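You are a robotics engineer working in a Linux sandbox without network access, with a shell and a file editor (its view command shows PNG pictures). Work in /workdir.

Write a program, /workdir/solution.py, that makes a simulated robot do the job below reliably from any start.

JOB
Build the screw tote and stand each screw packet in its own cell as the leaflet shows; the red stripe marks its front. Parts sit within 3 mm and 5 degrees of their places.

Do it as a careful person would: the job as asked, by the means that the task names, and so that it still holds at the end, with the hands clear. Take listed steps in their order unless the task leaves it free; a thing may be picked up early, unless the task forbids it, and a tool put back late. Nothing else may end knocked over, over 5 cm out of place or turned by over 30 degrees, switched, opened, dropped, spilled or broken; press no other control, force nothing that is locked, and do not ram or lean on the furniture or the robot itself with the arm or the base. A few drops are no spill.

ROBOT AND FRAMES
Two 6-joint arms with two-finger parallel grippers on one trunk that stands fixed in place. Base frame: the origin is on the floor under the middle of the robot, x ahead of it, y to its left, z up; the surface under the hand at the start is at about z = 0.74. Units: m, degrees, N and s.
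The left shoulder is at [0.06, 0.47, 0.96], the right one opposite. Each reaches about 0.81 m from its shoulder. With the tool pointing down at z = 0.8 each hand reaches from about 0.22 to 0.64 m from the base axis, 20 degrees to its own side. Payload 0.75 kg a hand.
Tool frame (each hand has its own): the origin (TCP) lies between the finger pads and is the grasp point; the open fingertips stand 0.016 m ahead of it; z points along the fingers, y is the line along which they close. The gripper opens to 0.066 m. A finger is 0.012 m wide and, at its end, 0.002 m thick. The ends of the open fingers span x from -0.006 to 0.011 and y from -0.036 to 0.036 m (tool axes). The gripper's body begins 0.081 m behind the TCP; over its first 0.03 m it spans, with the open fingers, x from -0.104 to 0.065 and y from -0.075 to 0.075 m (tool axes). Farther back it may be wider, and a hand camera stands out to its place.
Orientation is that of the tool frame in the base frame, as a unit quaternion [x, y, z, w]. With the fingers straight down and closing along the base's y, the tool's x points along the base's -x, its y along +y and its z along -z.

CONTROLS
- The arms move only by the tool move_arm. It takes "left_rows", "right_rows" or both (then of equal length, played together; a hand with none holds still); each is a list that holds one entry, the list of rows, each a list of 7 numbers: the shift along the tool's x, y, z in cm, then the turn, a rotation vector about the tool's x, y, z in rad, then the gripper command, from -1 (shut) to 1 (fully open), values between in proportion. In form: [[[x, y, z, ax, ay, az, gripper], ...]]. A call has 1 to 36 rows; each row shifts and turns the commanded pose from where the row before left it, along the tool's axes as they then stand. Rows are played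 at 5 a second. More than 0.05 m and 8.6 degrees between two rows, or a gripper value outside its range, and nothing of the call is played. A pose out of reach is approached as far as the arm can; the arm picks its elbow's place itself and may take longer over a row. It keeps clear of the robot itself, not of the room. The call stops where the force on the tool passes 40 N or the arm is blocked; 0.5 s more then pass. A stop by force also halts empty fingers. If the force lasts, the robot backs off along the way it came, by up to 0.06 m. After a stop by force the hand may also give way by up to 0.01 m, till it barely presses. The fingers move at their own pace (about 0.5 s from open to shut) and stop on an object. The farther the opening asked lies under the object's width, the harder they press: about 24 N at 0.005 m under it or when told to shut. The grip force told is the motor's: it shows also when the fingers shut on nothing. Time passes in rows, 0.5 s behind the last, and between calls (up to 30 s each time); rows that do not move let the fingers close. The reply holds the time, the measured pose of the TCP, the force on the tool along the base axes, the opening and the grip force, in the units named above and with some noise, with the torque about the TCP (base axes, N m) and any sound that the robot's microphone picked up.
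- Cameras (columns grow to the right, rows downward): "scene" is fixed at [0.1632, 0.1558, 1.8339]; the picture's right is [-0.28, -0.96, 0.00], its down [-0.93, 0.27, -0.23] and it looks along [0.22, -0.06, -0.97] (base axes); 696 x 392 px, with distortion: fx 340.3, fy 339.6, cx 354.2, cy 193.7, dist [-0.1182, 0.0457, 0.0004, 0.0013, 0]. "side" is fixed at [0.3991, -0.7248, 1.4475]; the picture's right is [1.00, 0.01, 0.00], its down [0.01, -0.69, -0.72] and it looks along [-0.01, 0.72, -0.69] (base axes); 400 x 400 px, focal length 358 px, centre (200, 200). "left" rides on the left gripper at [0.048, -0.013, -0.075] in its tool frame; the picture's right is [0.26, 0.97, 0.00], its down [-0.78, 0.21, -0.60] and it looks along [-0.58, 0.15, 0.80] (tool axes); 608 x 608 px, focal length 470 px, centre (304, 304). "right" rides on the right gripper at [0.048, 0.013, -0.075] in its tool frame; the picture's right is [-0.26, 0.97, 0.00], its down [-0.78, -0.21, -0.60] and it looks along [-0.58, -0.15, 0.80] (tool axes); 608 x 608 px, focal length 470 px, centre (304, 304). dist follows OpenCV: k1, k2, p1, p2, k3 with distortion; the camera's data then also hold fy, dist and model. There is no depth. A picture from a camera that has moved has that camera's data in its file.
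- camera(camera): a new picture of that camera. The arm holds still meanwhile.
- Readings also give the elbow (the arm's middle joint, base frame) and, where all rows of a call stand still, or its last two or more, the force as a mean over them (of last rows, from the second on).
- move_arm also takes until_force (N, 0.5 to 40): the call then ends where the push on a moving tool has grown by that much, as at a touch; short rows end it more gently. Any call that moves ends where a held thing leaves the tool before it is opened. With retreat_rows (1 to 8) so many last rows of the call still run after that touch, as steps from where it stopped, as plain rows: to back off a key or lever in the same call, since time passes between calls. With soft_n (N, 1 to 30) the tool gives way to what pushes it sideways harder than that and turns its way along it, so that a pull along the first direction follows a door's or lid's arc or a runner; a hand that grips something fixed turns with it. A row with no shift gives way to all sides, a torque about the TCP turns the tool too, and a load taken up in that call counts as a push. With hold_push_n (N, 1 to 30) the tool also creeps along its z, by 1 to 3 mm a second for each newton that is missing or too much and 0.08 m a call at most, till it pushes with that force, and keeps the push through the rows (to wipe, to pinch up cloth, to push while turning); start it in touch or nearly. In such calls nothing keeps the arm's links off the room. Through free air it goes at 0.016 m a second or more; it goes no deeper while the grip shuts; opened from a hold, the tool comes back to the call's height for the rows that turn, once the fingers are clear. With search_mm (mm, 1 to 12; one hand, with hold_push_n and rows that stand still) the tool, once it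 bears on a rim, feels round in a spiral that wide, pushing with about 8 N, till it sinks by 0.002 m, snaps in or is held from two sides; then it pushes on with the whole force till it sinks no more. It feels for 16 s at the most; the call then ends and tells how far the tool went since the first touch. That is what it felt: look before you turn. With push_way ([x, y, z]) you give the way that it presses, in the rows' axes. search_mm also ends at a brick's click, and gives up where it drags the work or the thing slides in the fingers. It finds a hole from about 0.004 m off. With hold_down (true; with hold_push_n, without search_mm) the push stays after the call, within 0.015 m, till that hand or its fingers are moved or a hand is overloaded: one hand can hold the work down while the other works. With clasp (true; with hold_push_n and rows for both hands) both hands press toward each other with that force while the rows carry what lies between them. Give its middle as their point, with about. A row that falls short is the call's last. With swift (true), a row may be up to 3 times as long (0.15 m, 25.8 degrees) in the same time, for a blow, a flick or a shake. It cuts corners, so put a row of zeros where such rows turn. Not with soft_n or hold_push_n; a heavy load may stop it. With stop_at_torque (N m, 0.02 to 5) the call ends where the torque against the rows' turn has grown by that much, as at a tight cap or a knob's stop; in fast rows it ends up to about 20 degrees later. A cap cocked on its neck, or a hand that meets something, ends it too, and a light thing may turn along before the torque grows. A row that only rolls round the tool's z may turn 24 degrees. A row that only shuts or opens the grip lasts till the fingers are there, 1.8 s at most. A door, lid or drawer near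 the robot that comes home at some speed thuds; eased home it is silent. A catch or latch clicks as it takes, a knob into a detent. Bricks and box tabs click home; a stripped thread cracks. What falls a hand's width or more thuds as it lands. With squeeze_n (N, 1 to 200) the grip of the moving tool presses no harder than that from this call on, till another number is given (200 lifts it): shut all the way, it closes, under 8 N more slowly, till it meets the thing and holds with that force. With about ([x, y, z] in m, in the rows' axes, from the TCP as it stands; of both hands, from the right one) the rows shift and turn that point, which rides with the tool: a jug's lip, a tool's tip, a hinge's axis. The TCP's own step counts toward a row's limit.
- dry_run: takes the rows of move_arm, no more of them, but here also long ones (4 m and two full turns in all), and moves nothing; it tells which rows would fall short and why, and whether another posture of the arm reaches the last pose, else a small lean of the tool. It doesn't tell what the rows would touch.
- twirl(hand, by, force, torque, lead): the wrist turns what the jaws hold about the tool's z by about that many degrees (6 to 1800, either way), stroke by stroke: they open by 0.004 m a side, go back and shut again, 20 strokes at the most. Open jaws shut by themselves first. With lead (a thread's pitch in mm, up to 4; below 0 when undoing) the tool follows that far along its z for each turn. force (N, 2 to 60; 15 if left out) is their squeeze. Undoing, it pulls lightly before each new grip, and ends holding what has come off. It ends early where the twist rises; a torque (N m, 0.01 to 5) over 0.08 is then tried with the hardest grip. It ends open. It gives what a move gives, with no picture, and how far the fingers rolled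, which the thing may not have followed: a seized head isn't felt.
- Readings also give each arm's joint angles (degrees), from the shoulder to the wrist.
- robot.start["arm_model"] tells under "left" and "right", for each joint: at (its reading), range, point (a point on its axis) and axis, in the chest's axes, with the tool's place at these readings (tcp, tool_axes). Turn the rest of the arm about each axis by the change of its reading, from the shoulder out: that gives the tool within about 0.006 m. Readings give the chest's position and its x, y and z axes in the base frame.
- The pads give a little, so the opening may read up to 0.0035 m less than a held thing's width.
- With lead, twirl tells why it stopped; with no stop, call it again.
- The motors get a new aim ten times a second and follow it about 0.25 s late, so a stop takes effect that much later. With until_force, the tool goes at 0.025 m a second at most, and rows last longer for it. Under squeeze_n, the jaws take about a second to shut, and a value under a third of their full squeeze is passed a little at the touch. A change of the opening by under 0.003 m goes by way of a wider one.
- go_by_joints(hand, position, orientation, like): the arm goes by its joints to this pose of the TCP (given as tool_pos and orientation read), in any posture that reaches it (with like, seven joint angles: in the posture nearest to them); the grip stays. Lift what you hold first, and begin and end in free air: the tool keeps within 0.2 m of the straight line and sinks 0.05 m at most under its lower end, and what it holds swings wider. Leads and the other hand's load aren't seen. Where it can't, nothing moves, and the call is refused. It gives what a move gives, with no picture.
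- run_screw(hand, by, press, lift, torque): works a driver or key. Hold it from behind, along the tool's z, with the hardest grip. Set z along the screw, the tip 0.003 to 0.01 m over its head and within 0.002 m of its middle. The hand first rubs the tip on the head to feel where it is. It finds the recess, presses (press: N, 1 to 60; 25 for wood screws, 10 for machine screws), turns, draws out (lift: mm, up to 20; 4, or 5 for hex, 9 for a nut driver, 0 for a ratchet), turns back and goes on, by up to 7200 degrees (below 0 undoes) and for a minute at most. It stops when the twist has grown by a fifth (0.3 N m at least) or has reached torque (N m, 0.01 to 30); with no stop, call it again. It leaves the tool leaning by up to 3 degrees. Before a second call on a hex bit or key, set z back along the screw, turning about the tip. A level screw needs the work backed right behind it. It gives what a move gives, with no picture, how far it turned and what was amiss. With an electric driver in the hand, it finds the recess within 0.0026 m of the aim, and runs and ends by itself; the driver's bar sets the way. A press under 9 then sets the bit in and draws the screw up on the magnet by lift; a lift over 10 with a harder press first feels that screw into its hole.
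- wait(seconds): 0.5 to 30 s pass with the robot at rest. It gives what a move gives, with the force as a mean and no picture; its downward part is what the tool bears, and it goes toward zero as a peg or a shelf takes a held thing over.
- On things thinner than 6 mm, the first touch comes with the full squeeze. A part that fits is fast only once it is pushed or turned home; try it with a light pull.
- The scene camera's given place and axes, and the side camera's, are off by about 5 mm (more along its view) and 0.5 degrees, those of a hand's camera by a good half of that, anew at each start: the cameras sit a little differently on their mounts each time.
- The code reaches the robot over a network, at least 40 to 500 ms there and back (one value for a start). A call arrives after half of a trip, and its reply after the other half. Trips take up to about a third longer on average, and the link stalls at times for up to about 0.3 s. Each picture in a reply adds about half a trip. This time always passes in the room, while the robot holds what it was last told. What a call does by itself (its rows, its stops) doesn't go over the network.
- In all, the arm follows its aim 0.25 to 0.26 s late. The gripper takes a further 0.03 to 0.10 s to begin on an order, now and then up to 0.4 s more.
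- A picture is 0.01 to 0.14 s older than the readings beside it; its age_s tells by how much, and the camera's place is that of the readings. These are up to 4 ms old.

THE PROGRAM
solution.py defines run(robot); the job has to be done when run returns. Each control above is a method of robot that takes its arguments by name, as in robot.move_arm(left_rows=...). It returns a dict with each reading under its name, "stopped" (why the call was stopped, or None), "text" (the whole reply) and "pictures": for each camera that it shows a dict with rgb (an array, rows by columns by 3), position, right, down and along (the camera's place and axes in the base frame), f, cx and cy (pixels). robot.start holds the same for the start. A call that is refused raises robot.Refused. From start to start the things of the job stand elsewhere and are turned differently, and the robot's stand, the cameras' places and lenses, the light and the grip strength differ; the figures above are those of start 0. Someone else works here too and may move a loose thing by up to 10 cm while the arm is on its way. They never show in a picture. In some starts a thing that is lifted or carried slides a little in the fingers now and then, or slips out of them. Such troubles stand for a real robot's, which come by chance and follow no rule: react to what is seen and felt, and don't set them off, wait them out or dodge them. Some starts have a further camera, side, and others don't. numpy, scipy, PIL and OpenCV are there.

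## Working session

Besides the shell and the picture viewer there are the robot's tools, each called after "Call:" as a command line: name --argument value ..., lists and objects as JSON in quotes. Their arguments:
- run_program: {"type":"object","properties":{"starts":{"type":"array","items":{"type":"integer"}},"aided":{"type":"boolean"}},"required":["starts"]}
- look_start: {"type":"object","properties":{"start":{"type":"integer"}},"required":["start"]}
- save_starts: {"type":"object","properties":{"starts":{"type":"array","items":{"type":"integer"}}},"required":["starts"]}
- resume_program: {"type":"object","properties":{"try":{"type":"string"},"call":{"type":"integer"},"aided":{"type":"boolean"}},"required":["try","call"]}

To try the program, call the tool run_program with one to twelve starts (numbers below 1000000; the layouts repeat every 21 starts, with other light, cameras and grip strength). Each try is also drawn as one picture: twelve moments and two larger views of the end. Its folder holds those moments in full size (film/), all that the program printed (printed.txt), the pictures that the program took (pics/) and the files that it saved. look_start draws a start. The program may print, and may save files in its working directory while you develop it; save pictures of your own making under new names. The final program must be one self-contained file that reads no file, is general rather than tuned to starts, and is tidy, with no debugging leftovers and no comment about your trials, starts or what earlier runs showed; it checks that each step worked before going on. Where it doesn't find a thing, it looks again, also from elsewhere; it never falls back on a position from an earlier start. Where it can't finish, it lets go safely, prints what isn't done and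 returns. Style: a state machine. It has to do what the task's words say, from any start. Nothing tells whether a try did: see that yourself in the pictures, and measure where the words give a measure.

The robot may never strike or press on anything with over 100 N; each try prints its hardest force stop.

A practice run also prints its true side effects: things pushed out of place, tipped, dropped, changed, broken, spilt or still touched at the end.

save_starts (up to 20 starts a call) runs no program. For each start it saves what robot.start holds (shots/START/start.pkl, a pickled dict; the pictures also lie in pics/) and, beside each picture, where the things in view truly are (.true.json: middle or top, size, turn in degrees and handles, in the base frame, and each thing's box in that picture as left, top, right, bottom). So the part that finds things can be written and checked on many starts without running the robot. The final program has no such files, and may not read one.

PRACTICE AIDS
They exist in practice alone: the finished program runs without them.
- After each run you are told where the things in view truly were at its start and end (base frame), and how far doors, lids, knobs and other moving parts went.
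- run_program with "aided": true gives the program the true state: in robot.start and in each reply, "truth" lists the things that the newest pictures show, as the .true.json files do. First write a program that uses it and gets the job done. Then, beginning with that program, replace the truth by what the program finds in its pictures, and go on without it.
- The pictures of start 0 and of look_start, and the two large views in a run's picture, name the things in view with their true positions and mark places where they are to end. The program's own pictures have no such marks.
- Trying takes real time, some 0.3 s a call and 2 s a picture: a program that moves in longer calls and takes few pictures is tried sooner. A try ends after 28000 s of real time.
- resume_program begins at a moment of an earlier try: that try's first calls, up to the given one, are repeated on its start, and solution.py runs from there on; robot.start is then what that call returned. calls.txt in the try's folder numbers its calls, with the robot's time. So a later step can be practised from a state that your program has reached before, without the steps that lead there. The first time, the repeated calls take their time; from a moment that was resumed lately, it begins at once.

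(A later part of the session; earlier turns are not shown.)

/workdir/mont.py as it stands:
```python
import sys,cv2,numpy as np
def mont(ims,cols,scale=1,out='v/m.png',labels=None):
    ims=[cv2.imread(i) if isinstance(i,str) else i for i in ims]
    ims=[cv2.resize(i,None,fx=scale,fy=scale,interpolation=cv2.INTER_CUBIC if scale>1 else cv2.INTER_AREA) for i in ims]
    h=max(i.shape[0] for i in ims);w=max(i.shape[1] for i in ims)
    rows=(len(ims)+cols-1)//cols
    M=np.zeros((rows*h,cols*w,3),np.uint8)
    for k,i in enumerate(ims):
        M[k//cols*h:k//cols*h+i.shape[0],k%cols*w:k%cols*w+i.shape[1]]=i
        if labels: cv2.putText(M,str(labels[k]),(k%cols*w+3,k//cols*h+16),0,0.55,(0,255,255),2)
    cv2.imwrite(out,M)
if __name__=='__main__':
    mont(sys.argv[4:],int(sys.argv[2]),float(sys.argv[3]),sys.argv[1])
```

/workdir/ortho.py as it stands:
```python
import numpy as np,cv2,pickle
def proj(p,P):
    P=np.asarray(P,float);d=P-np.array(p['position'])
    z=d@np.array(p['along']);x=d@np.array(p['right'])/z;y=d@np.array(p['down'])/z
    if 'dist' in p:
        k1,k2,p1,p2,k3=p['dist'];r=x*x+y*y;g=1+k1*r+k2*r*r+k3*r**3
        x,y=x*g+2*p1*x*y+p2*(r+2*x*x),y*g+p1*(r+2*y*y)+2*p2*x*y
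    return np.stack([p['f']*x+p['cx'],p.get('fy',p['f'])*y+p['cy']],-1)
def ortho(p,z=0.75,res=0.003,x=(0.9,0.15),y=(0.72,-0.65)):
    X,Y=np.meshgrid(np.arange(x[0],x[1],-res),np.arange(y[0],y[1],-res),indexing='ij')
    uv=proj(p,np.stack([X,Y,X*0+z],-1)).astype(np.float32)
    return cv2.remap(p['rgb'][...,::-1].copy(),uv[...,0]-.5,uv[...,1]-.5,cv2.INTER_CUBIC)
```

View /workdir/v/m.png

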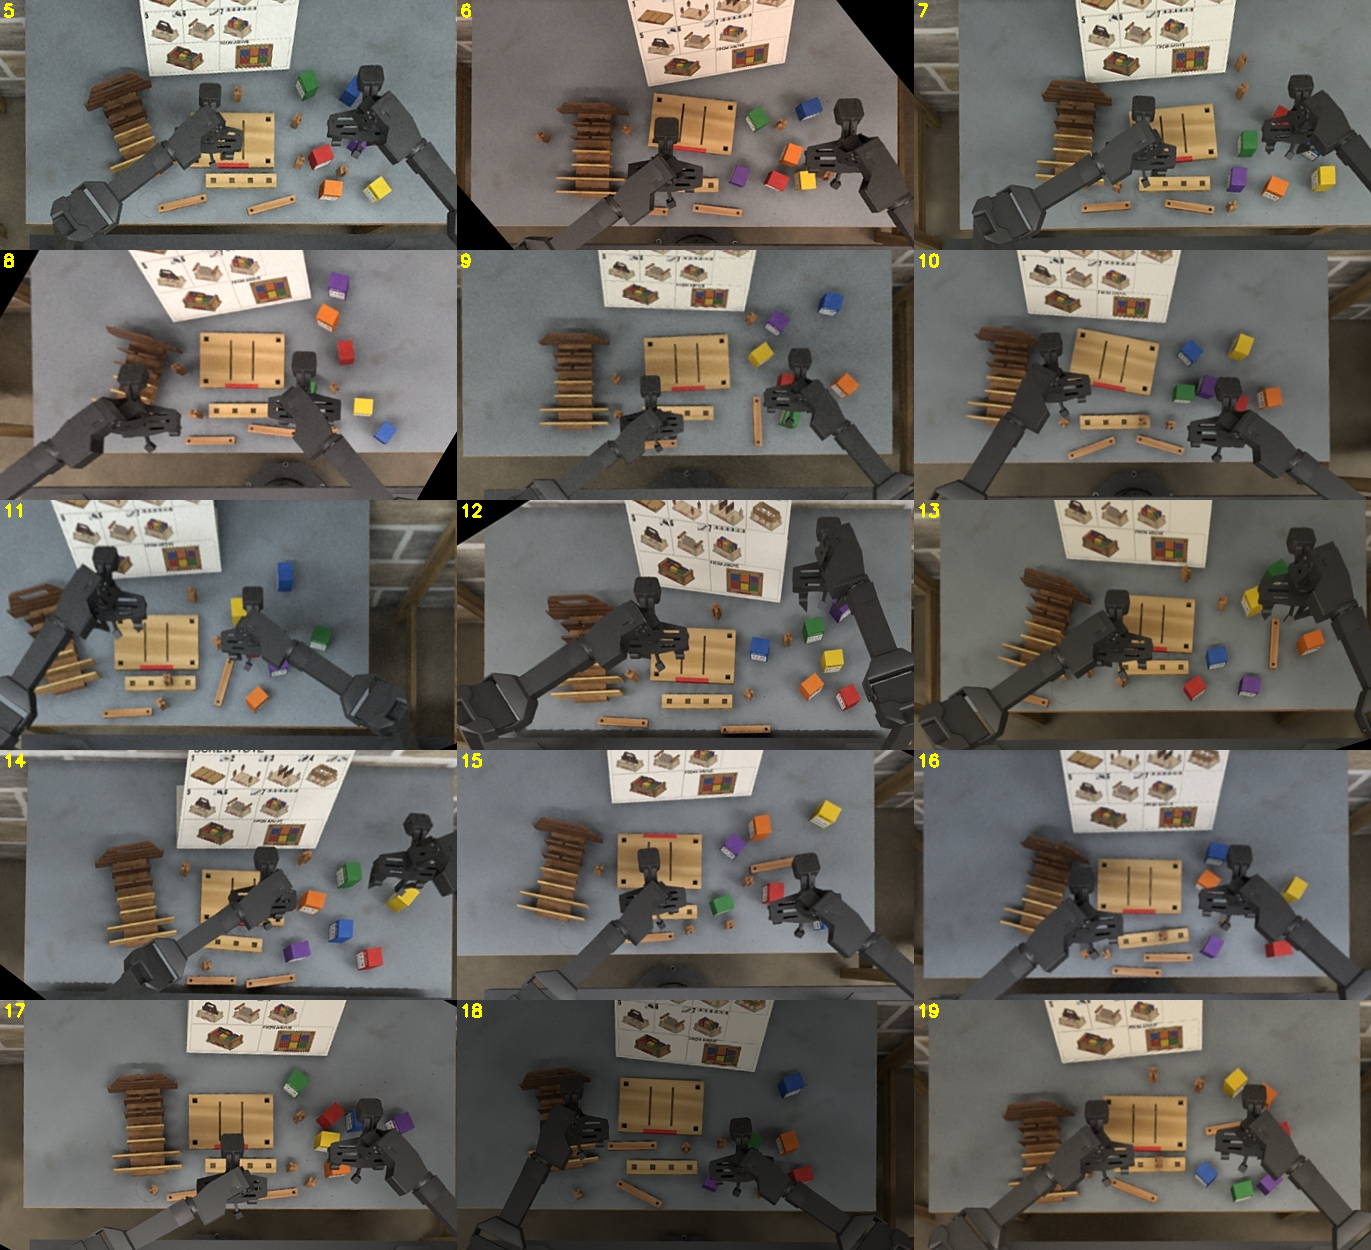

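```bash
cd /workdir
cat > explib.py <<'E'
import numpy as np, pickle, cv2, math
from scipy.spatial.transform import Rotation as Rot, Slerp
DOWN=np.diag([-1.,1,-1])
def Rz(a): return Rot.from_euler('z',a,degrees=True).as_matrix()
def Ry(a): return Rot.from_euler('y',a,degrees=True).as_matrix()
def Rx(a): return Rot.from_euler('x',a,degrees=True).as_matrix()
class Ex:
    def __init__(s,robot):
        s.r=robot; s.last=robot.start; s.log=[]
        s.cmd={h:s.pose(h) for h in('left','right')}; s.g={'left':1.,'right':1.}
    def pose(s,h): return np.array(s.last[h+'_tool_pos']),Rot.from_quat(s.last[h+'_orientation']).as_matrix()
    def rows(s,h,p,R,g,step=0.04,still=0):
        p0,R0=s.cmd[h]; p=np.array(p,float)
        rv=Rot.from_matrix(R0.T@R).as_rotvec()
        n=max(1,math.ceil(np.linalg.norm(p-p0)/step),math.ceil(np.linalg.norm(rv)/0.14))
        out=[];Rc=R0
        for i in range(n):
            out.append([*(Rc.T@(p-p0)/n*100),*(rv/n),g]); Rc=Rc@Rot.from_rotvec(rv/n).as_matrix()
        return [[float(x) for x in r] for r in out]+[[0,0,0,0,0,0,g]]*still
    def go(s,h,p,R,g=None,step=0.04,still=0,**kw):
        if g is not None: s.g[h]=g
        s.last=s.r.move_arm(**{h+'_rows':[s.rows(h,p,R,s.g[h],step,still)]},**kw)
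        s.cmd[h]=(np.array(p,float),R)
        pm,Rm=s.pose(h)
        print('go',h,'t',s.last['time_s'],np.round(p,4),'err mm',np.round((pm-p)*1000,1),'deg',np.round(Rot.from_matrix(Rm@R.T).as_rotvec(degrees=True),2),'F',s.last[h+'_wrist_force'],'w',s.last[h+'_width'],s.last['stopped'],list(s.last['pictures']))
        s.log.append(('go',h,s.cmd[h],s.last)); return s.last
    def cam(s,c):
        r=s.r.camera(camera=c); s.log.append(('cam',c,None,r)); return r
    def save(s): pickle.dump(s.log,open('log.pkl','wb'))
E
cat explib.py > solution.py; cat >> solution.py <<'E'
def run(robot):
    e=Ex(robot)
    r=e.go('right',[0.3,-0.35,1.0],DOWN); print(r['text'])
    r=e.go('right',[0.3,-0.35,1.0],DOWN)
    r=e.go('right',[0.3,-0.35,1.0],DOWN,still=3); print(r['text'])
    r=e.cam('right'); print(r['text'], r.keys())
    for p,t in (([0.55,0.12,1.02],-20),([0.62,0.15,1.03],-25),([0.62,0.02,1.03],-25),([0.62,0.12,0.92],-20),([0.62,0.0,0.92],-20)):
        e.go('left',p,Ry(t)@DOWN); e.cam('left')
    e.go('left',[0.45,0.1,0.92],DOWN); e.cam('left')
    e.go('left',[0.45,0.17,0.82],DOWN); e.cam('left')
    e.go('left',[0.45,0.17,0.95],DOWN)
    e.go('left',[0.45,0.33,0.93],Rz(28)@DOWN); e.cam('left')
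    e.go('left',[0.5,0.33,0.93],Rz(80)@DOWN); e.cam('left')
    e.go('left',[0.297,0.346,0.93],DOWN); 
    e.go('left',[0.28,0.346,0.85],DOWN); e.cam('left')
    e.go('left',[0.297,0.36,0.85],Rz(-90)@DOWN); e.cam('left')
    e.go('left',[0.297,0.33,0.85],Rz(80)@DOWN); e.cam('left')
    e.go('left',[0.25,0.55,1.0],DOWN)
    for p,t in (([0.62,-0.1,1.03],-25),([0.64,-0.1,0.9],-15)):
        e.go('right',p,Ry(t)@DOWN); e.cam('right')
    e.go('right',[0.25,-0.55,1.0],DOWN)
    e.cam('scene');e.cam('side')
    e.save()
E
```

```text
(no output)
```

Call:
run_program --starts '[0]' --aided true

```text
start 0: the program ran to its end; ended at 57 s after 38 calls; force stops 0; side effects: none; picture: runs/002_start0/film.png
truly, at the start (base frame, m): tote floor middle [0.514, 0.067, 0.749], turned -91.0 degrees; grooved corner post middle [0.297, 0.346, 0.778], turned -127.0 degrees; grooved corner post middle [0.374, -0.128, 0.778], turned -45.0 degrees; grooved corner post middle [0.506, -0.138, 0.778], turned -160.0 degrees; grooved corner post middle [0.446, -0.192, 0.778], turned -165.0 degrees; long side board middle [0.378, 0.306, 0.77], turned -62.0 degrees; short end board middle [0.449, 0.343, 0.77], turned -62.0 degrees; notched divider middle [0.519, 0.381, 0.774], turned -62.0 degrees; cap rail middle [0.264, 0.212, 0.748], turned -92.0 degrees; long side board middle [0.413, 0.324, 0.77], turned -62.0 degrees; short end board middle [0.484, 0.362, 0.77], turned -62.0 degrees; notched divider middle [0.555, 0.399, 0.774], turned -62.0 degrees; cap rail middle [0.28, -0.015, 0.748], turned -99.0 degrees; handle board middle [0.59, 0.418, 0.806], turned -62.0 degrees; red screw packet middle [0.603, -0.125, 0.773], turned -74.0 degrees; yellow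 screw packet middle [0.409, -0.382, 0.773], turned 177.0 degrees
truly, at the end (base frame, m): tote floor middle [0.514, 0.067, 0.749], turned -91.0 degrees; grooved corner post middle [0.297, 0.346, 0.778], turned -127.0 degrees; grooved corner post middle [0.374, -0.128, 0.778], turned -45.0 degrees; grooved corner post middle [0.506, -0.138, 0.778], turned -160.0 degrees; grooved corner post middle [0.446, -0.192, 0.778], turned -165.0 degrees; long side board middle [0.378, 0.306, 0.77], turned -62.0 degrees; short end board middle [0.449, 0.343, 0.77], turned -62.0 degrees; notched divider middle [0.519, 0.381, 0.774], turned -62.0 degrees; cap rail middle [0.264, 0.212, 0.748], turned -92.0 degrees; long side board middle [0.413, 0.324, 0.77], turned -62.0 degrees; short end board middle [0.484, 0.362, 0.77], turned -62.0 degrees; notched divider middle [0.555, 0.399, 0.774], turned -62.0 degrees; cap rail middle [0.28, -0.015, 0.748], turned -99.0 degrees; handle board middle [0.59, 0.418, 0.806], turned -62.0 degrees; red screw packet middle [0.603, -0.125, 0.773], turned -74.0 degrees; yellow screw packet middle [0.409, -0.382, 0.773], turned 177.0 degrees

right_joint angles: [26.4, -14.9, 0.0, 118.3, 0.5, 77.3, 26.4]
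right_elbow: [0.0421, -0.4787, 1.265]
right joints allow a turn about the tool's z of: [150.0, -200.0]
chest position: [-0.0, -0.0, 0.96]
chest axes: [[1.0, 0.0, 0.0], [0.0, 1.0, 0.0], [0.0, 0.0, 1.0]]
taken dict_keys(['stopped', 'text', 'taken', 'truth', 'pictures'])
go left t 7.8 [0.55 0.12 1.02] err mm [-2.5 -0.8  4.1] deg [-0.7   0.19 -0.01] F [-8.6, 7.2, -4.1] w 0.0659 None []
go left t 9.5 [0.62 0.15 1.03] err mm [-55.5 -22.5  -8.2] deg [-0.58  4.49 -0.01] F [-2.6, 1.6, 0.9] w 0.0659 None []
go left t 11.2 [0.62 0.02 1.03] err mm [-54.6 107.5  -7.5] deg [-0.72  4.15  0.07] F [-3.4, 2.7, -1.6] w 0.0659 None []
go left t 13.7 [0.62 0.12 0.92] err mm [-61.7 104.1 -24.6] deg [0.07 5.18 0.25] F [8.8, -4.4, -2.1] w 0.0659 None []
go left t 15.7 [0.62 0.   0.92] err mm [-61.  108.2  -6.9] deg [-0.66  4.02 -0.23] F [-8.7, 6.3, -1.0] w 0.0659 None []
go left t 18.2 [0.45 0.1  0.92] err mm [-60.1 104.8  -7.9] deg [ 0.34  4.36 -0.23] F [5.1, -4.9, -0.9] w 0.0659 None []
go left t 20.5 [0.45 0.17 0.82] err mm [-66.5 103.2   7.4] deg [-0.8   3.21  0.  ] F [1.2, -0.3, 2.5] w 0.0659 None []
go left t 22.7 [0.45 0.17 0.95] err mm [-62.7 106.4 -11.2] deg [-0.11  5.39 -0.23] F [0.0, -1.0, -3.4] w 0.0659 None []
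go left t 24.6 [0.45 0.33 0.93] err mm [-61.  104.7  -6.7] deg [-1.25  5.   -0.79] F [6.6, -0.3, 0.5] w 0.0659 None []
go left t 27.5 [0.5  0.33 0.93] err mm [-62.8 104.7  -2.1] deg [-1.24  3.44 -0.55] F [-6.3, 0.7, -1.3] w 0.0659 None []
go left t 31.0 [0.297 0.346 0.93 ] err mm [-57.5 105.5   8.1] deg [-1.15  3.67  0.57] F [5.4, -0.5, 0.3] w 0.0659 None []
go left t 32.5 [0.28  0.346 0.85 ] err mm [-63.1 104.3  15.1] deg [-1.03  2.75 -0.11] F [0.2, 1.9, 4.2] w 0.0659 None []
go left t 36.3 [0.297 0.36  0.85 ] err mm [-68.6 103.1  10.2] deg [-1.22  3.65  0.41] F [-4.8, -0.6, 1.8] w 0.0659 None []
go left t 42.2 [0.297 0.33  0.85 ] err mm [-67.4 105.   10. ] deg [-1.16  3.52 -0.39] F [-4.6, 1.2, 0.9] w 0.0659 None []
go left t 45.7 [0.25 0.55 1.  ] err mm [-56.7 102.9   6.1] deg [-1.49  2.98  0.11] F [-2.7, -4.2, -3.3] w 0.0659 None []
go right t 48.8 [ 0.62 -0.1   1.03] err mm [-48.  -38.4  -3.1] deg [ 0.75  4.02 -0.19] F [-3.1, -3.3, -0.7] w 0.0659 None []
go right t 51.0 [ 0.64 -0.1   0.9 ] err mm [-59.3 -36.7  -3.2] deg [0.33 3.75 0.16] F [-11.1, -7.9, -1.7] w 0.0659 None []
go right t 55.8 [ 0.25 -0.55  1.  ] err mm [-49.4 -34.9  10.1] deg [2.06 4.36 0.11] F [1.1, -0.4, -4.3] w 0.0659 None []
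```

```bash
cd /workdir; ls runs/002_start0 runs/002_start0/pics; head -75 runs/002_start0/printed.txt | cut -c1-260; head -20 runs/002_start0/calls.txt | cut -c1-200; python3 - <<'E'
import pickle
L=pickle.load(open('runs/002_start0/log.pkl','rb'))
print(L[6][3]['text'][-600:]); print(L[6][3].keys())
print({k:v for k,v in L[5][3]['pictures']['left'].items() if k!='rgb'}, L[5][3]['truth'])
E
```

```text
runs/002_start0:
calls.txt
film
film.png
log.pkl
pics
printed.txt
solution.py

runs/002_start0/pics:
000_left.json
000_left.png
000_right.json
000_right.png
000_scene.json
000_scene.png
000_side.json
000_side.png
004_right.json
004_right.png
007_left.json
007_left.png
009_left.json
009_left.png
012_left.json
012_left.png
014_left.json
014_left.png
016_left.json
016_left.png
019_left.json
019_left.png
021_left.json
021_left.png
025_left.json
025_left.png
027_left.json
027_left.png
031_left.json
031_left.png
034_left.json
034_left.png
037_left.json
037_left.png
041_right.json
041_right.png
043_right.json
043_right.png
046_scene.json
046_scene.png
047_side.json
047_side.png
go right t 2.1 [ 0.3  -0.35  1.  ] err mm [ 1.   3.  -3.1] deg [0.11 0.69 0.11] F [4.3, 2.3, 1.9] w 0.0659 None []
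time_s: 2.1
left_tool_pos: [0.2758, 0.0895, 1.0674]
left_orientation: [0.001, 1.0, 0.005, -0.003]
left_wrist_force: [1.3, -1.3, 1.3]
left_ft_torque: [0.09, 0.03, 0.0]
left_width: 0.0659
left_grip_force: 0.0
left_joint angles: [60.4, 16.5, 0.0, 66.6, 0.1, 97.6, 60.3]
left_elbow: [0.1301, 0.3461, 1.2309]
right_tool_pos: [0.301, -0.347, 0.9969]
right_orientation: [-0.001, 1.0, 0.001, -0.006]
right_wrist_force: [4.3, 2.3, 1.9]
right_ft_torque: [-0.1, 0.12, -0.01]
right_width: 0.0659
right_grip_force: 0.0
right_joint angles: [26.7, -14.8, 0.0, 118.1, 0.4, 77.4, 26.5]
right_elbow: [0.0428, -0.4791, 1.2649]
right joints allow a turn about the tool's z of: [150.0, -200.0]
chest position: [-0.0, -0.0, 0.96]
chest axes: [[1.0, 0.0, 0.0], [0.0, 1.0, 0.0], [0.0, 0.0, 1.0]]
go right t 3.2 [ 0.3  -0.35  1.  ] err mm [ 0.9  1.7 -3.8] deg [ 0.11  0.8  -0.11] F [5.3, 2.6, 1.0] w 0.0659 None []
go right t 4.9 [ 0.3  -0.35  1.  ] err mm [ 0.7  1.5 -3.9] deg [ 0.11  0.8  -0.11] F [3.8, 2.7, 0.7] w 0.0659 None []
time_s: 4.9
left_tool_pos: [0.2757, 0.0895, 1.0673]
left_orientation: [0.001, 1.0, 0.005, -0.003]
left_wrist_force: [1.7, -2.0, 1.1]
left_mean force: [1.02, -1.76, 1.21]
left_ft_torque: [0.13, 0.02, -0.05]
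left_width: 0.0659
left_grip_force: 0.1
left_joint angles: [60.4, 16.5, 0.0, 66.7, 0.1, 97.6, 60.3]
left_elbow: [0.1301, 0.3461, 1.2309]
right_tool_pos: [0.3007, -0.3485, 0.9961]
right_orientation: [0.001, 1.0, 0.001, -0.007]
right_wrist_force: [3.8, 2.7, 0.7]
right_mean force: [4.67, 2.71, 1.1]
right_ft_torque: [-0.03, 0.11, 0.01]
right_width: 0.0659
right_grip_force: 0.0
right_joint angles: [26.4, -14.9, 0.0, 118.3, 0.5, 77.3, 26.4]
right_elbow: [0.0421, -0.4787, 1.265]
right joints allow a turn about the tool's z of: [150.0, -200.0]
chest position: [-0.0, -0.0, 0.96]
chest axes: [[1.0, 0.0, 0.0], [0.0, 1.0, 0.0], [0.0, 0.0, 1.0]]
taken dict_keys(['stopped', 'text', 'taken', 'truth', 'pictures'])
go left t 7.8 [0.55 0.12 1.02] err mm [-2.5 -0.8  4.1] deg [-0.7   0.19 -0.01] F [-8.6, 7.2, -4.1] w 0.0659 None []
go left t 9.5 [0.62 0.15 1.03] err mm [-55.5 -22.5  -8.2] deg [-0.58  4.49 -0.01] F [-2.6, 1.6, 0.9] w 0.0659 None []
go left t 11.2 [0.62 0.02 1.03] err mm [-54.6 107.5  -7.5] deg [-0.72  4.15  0.07] F [-3.4, 2.7, -1.6] w 0.0659 None []
go left t 13.7 [0.62 0.12 0.92] err mm [-61.7 104.1 -24.6] deg [0.07 5.18 0.25] F [8.8, -4.4, -2.1] w 0.0659 None []
go left t 15.7 [0.62 0.   0.92] err mm [-61.  108.2  -6.9] deg [-0.66  4.02 -0.23] F [-8.7, 6.3, -1.0] w 0.0659 None []
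go left t 18.2 [0.45 0.1  0.92] err mm [-60.1 104.8  -7.9] deg [ 0.34  4.36 -0.23] F [5.1, -4.9, -0.9] w 0.0659 None []
go left t 20.5 [0.45 0.17 0.82] err mm [-66.5 103.2   7.4] deg [-0.8   3.21  0.  ] F [1.2, -0.3, 2.5] w 0.0659 None []
go left t 22.7 [0.45 0.17 0.95] err mm [-62.7 106.4 -11.2] deg [-0.11  5.39 -0.23] F [0.0, -1.0, -3.4] w 0.0659 None []
go left t 24.6 [0.45 0.33 0.93] err mm [-61.  104.7  -6.7] deg [-1.25  5.   -0.79] F [6.6, -0.3, 0.5] w 0.0659 None []
go left t 27.5 [0.5  0.33 0.93] err mm [-62.8 104.7  -2.1] deg [-1.24  3.44 -0.55] F [-6.3, 0.7, -1.3] w 0.0659 None []
go left t 31.0 [0.297 0.346 0.93 ] err mm [-57.5 105.5   8.1] deg [-1.15  3.67  0.57] F [5.4, -0.5, 0.3] w 0.0659 None []
go left t 32.5 [0.28  0.346 0.85 ] err mm [-63.1 104.3  15.1] deg [-1.03  2.75 -0.11] F [0.2, 1.9, 4.2] w 0.0659 None []
go left t 36.3 [0.297 0.36  0.85 ] err mm [-68.6 103.1  10.2] deg [-1.22  3.65  0.41] F [-4.8, -0.6, 1.8] w 0.0659 None []
go left t 42.2 [0.297 0.33  0.85 ] err mm [-67.4 105.   10. ] deg [-1.16  3.52 -0.39] F [-4.6, 1.2, 0.9] w 0.0659 None []
go left t 45.7 [0.25 0.55 1.  ] err mm [-56.7 102.9   6.1] deg [-1.49  2.98  0.11] F [-2.7, -4.2, -3.3] w 0.0659 None []
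go right t 48.8 [ 0.62 -0.1   1.03] err mm [-48.  -38.4  -3.1] deg [ 0.75  4.02 -0.19] F [-3.1, -3.3, -0.7] w 0.0659 None []
go right t 51.0 [ 0.64 -0.1   0.9 ] err mm [-59.3 -36.7  -3.2] deg [0.33 3.75 0.16] F [-11.1, -7.9, -1.7] w 0.0659 None []
go right t 55.8 [ 0.25 -0.55  1.  ] err mm [-49.4 -34.9  10.1] deg [2.06 4.36 0.11] F [1.1, -0.4, -4.3] w 0.0659 None []
1 2.1 s move_arm
2 3.2 s move_arm
3 4.9 s move_arm
4 5.3 s camera
5 7.8 s move_arm
6 8.2 s camera
7 9.5 s move_arm
8 9.9 s camera
9 11.2 s move_arm
10 11.5 s camera
11 13.7 s move_arm
12 14.0 s camera
13 15.7 s move_arm
14 16.1 s camera
15 18.2 s move_arm
16 18.6 s camera
17 20.5 s move_arm
18 20.9 s camera
19 22.7 s move_arm
20 24.6 s move_arm
929]
left hand out of reach, approached as far as the arm can: row 1 (row 1: the arm is stretched; short by 0.02 m and 1.0 degrees)
right_tool_pos: [0.3003, -0.3487, 0.9961]
right_orientation: [0.001, 1.0, 0.002, -0.007]
right_wrist_force: [3.5, 2.3, -0.3]
right_ft_torque: [-0.09, 0.03, -0.04]
right_width: 0.0659
right_grip_force: 0.1
right_joint angles: [26.4, -15.0, 0.0, 118.4, 0.5, 77.3, 26.4]
right_elbow: [0.0421, -0.4787, 1.265]
left joints allow a turn about the tool's z of: [210.0, -140.0]
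chest position: [-0.0, -0.0, 0.96]
chest axes: [[1.0, 0.0, 0.0], [0.0, 1.0, 0.0], [0.0, 0.0, 1.0]]
dict_keys(['stopped', 'text', 'time_s', 'left_tool_pos', 'left_orientation', 'left_wrist_force', 'left_ft_torque', 'left_width', 'left_grip_force', 'left_joint angles', 'left_elbow', 'left hand out of reach, approached as far as the arm can', 'right_tool_pos', 'right_orientation', 'right_wrist_force', 'right_ft_torque', 'right_width', 'right_grip_force', 'right_joint angles', 'right_elbow', "left joints allow a turn about the tool's z of", 'chest position', 'chest axes', 'truth', 'pictures'])
{'position': array([0.478 , 0.1062, 1.0749]), 'right': array([-0.2414,  0.9662, -0.0907]), 'down': array([0.5346, 0.2104, 0.8184]), 'along': array([ 0.8099,  0.1491, -0.5674]), 'f': 470.3, 'cx': 304.0, 'cy': 304.0, 'age_s': 0.039} [{'name': 'tote floor', 'centre': [0.514, 0.067, 0.749], 'size': [0.25, 0.16, 0.018], 'yaw': -91.0, 'tilt': 0, 'foot_top_z': [0.74, 0.758]}, {'name': 'grooved corner post', 'centre': [0.297, 0.346, 0.778], 'size': [0.022, 0.022, 0.077], 'yaw': -127.0, 'tilt': 0, 'foot_top_z': [0.74, 0.817]}, {'name': 'grooved corner post', 'centre': [0.374, -0.128, 0.778], 'size': [0.022, 0.022, 0.077], 'yaw': -45.0, 'tilt': 0, 'foot_top_z': [0.74, 0.817]}, {'name': 'grooved corner post', 'centre': [0.506, -0.138, 0.778], 'size': [0.022, 0.022, 0.077], 'yaw': -160.0, 'tilt': 0, 'foot_top_z': [0.74, 0.817]}, {'name': 'grooved corner post', 'centre': [0.446, -0.192, 0.778], 'size': [0.022, 0.022, 0.077], 'yaw': -165.0, 'tilt': 0, 'foot_top_z': [0.74, 0.817]}, {'name': 'long side board', 'centre': [0.378, 0.306, 0.77], 'size': [0.201, 0.006, 0.044], 'yaw': -62.0, 'tilt': 0, 'foot_top_z': [0.748, 0.792]}, {'name': 'short end board', 'centre': [0.449, 0.343, 0.77], 'size': [0.111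, 0.006, 0.044], 'yaw': -62.0, 'tilt': 0, 'foot_top_z': [0.748, 0.792]}, {'name': 'notched divider', 'centre': [0.519, 0.381, 0.774], 'size': [0.116, 0.006, 0.053], 'yaw': -62.0, 'tilt': 0, 'foot_top_z': [0.748, 0.801]}, {'name': 'cap rail', 'centre': [0.264, 0.212, 0.748], 'size': [0.148, 0.022, 0.016], 'yaw': -92.0, 'tilt': 0, 'foot_top_z': [0.74, 0.756]}, {'name': 'long side board', 'centre': [0.413, 0.324, 0.77], 'size': [0.201, 0.006, 0.044], 'yaw': -62.0, 'tilt': 0, 'foot_top_z': [0.748, 0.792]}, {'name': 'short end board', 'centre': [0.484, 0.362, 0.77], 'size': [0.111, 0.006, 0.044], 'yaw': -62.0, 'tilt': 0, 'foot_top_z': [0.748, 0.792]}, {'name': 'notched divider', 'centre': [0.555, 0.399, 0.774], 'size': [0.116, 0.006, 0.053], 'yaw': -62.0, 'tilt': 0, 'foot_top_z': [0.748, 0.801]}, {'name': 'cap rail', 'centre': [0.28, -0.015, 0.748], 'size': [0.148, 0.022, 0.016], 'yaw': -99.0, 'tilt': 0, 'foot_top_z': [0.74, 0.756]}, {'name': 'handle board', 'centre': [0.59, 0.418, 0.806], 'size': [0.206, 0.006, 0.116], 'yaw': -62.0, 'tilt': 0, 'foot_top_z': [0.748, 0.864]}, {'name': 'red screw packet', 'centre': [0.603, -0.125, 0.773], 'size': [0.052, 0.042, 0.066], 'yaw': -74.0, 'tilt': 0, 'foot_top_z': [0.74, 0.806]}, {'name': 'yellow screw packet', 'centre': [0.409, -0.382, 0.773], 'size': [0.052, 0.042, 0.066], 'yaw': 177.0, 'tilt': 0, 'foot_top_z': [0.74, 0.806]}]
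```

```bash
cd /workdir; python3 - <<'E'
import cv2
from mont import mont
P='runs/002_start0/pics/'
mont([cv2.imread(P+n)[::-1,::-1] for n in('009_left.png','016_left.png','041_right.png','043_right.png')],2,1.45)
E
```

```text
(no output)
```

View /workdir/v/m.png

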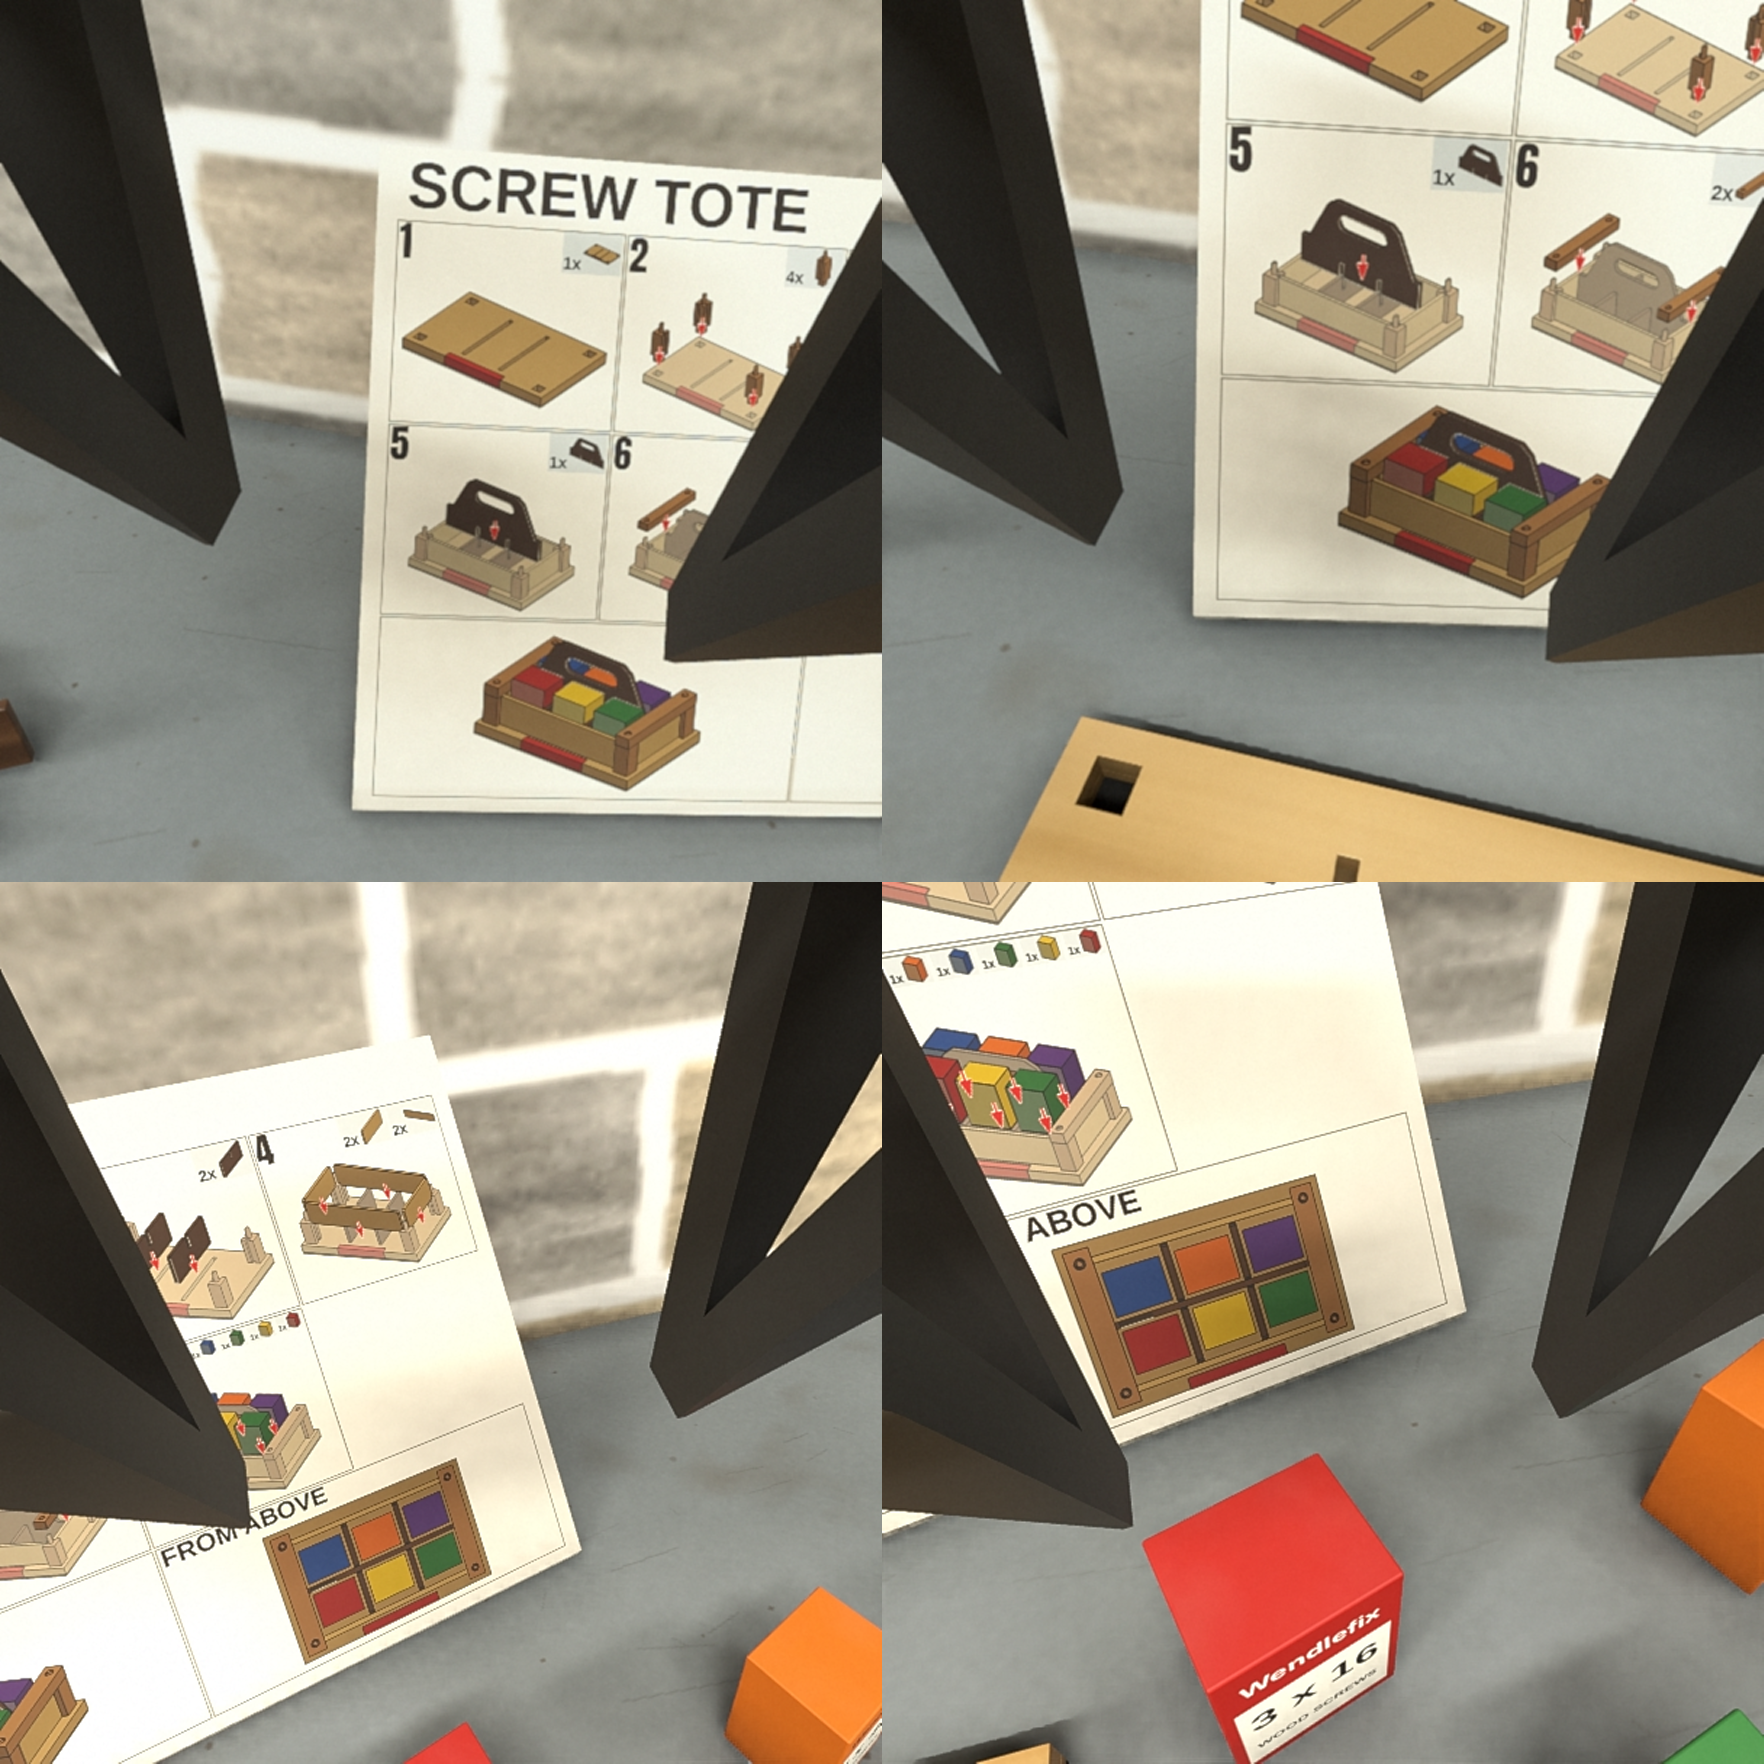

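```bash
cd /workdir; python3 - <<'E'
import cv2
from mont import mont
P='runs/002_start0/pics/'
mont([cv2.imread(P+n)[::-1,::-1] for n in('019_left.png','021_left.png','025_left.png','027_left.png','031_left.png','034_left.png')],3,1)
E
```

```text
(no output)
```

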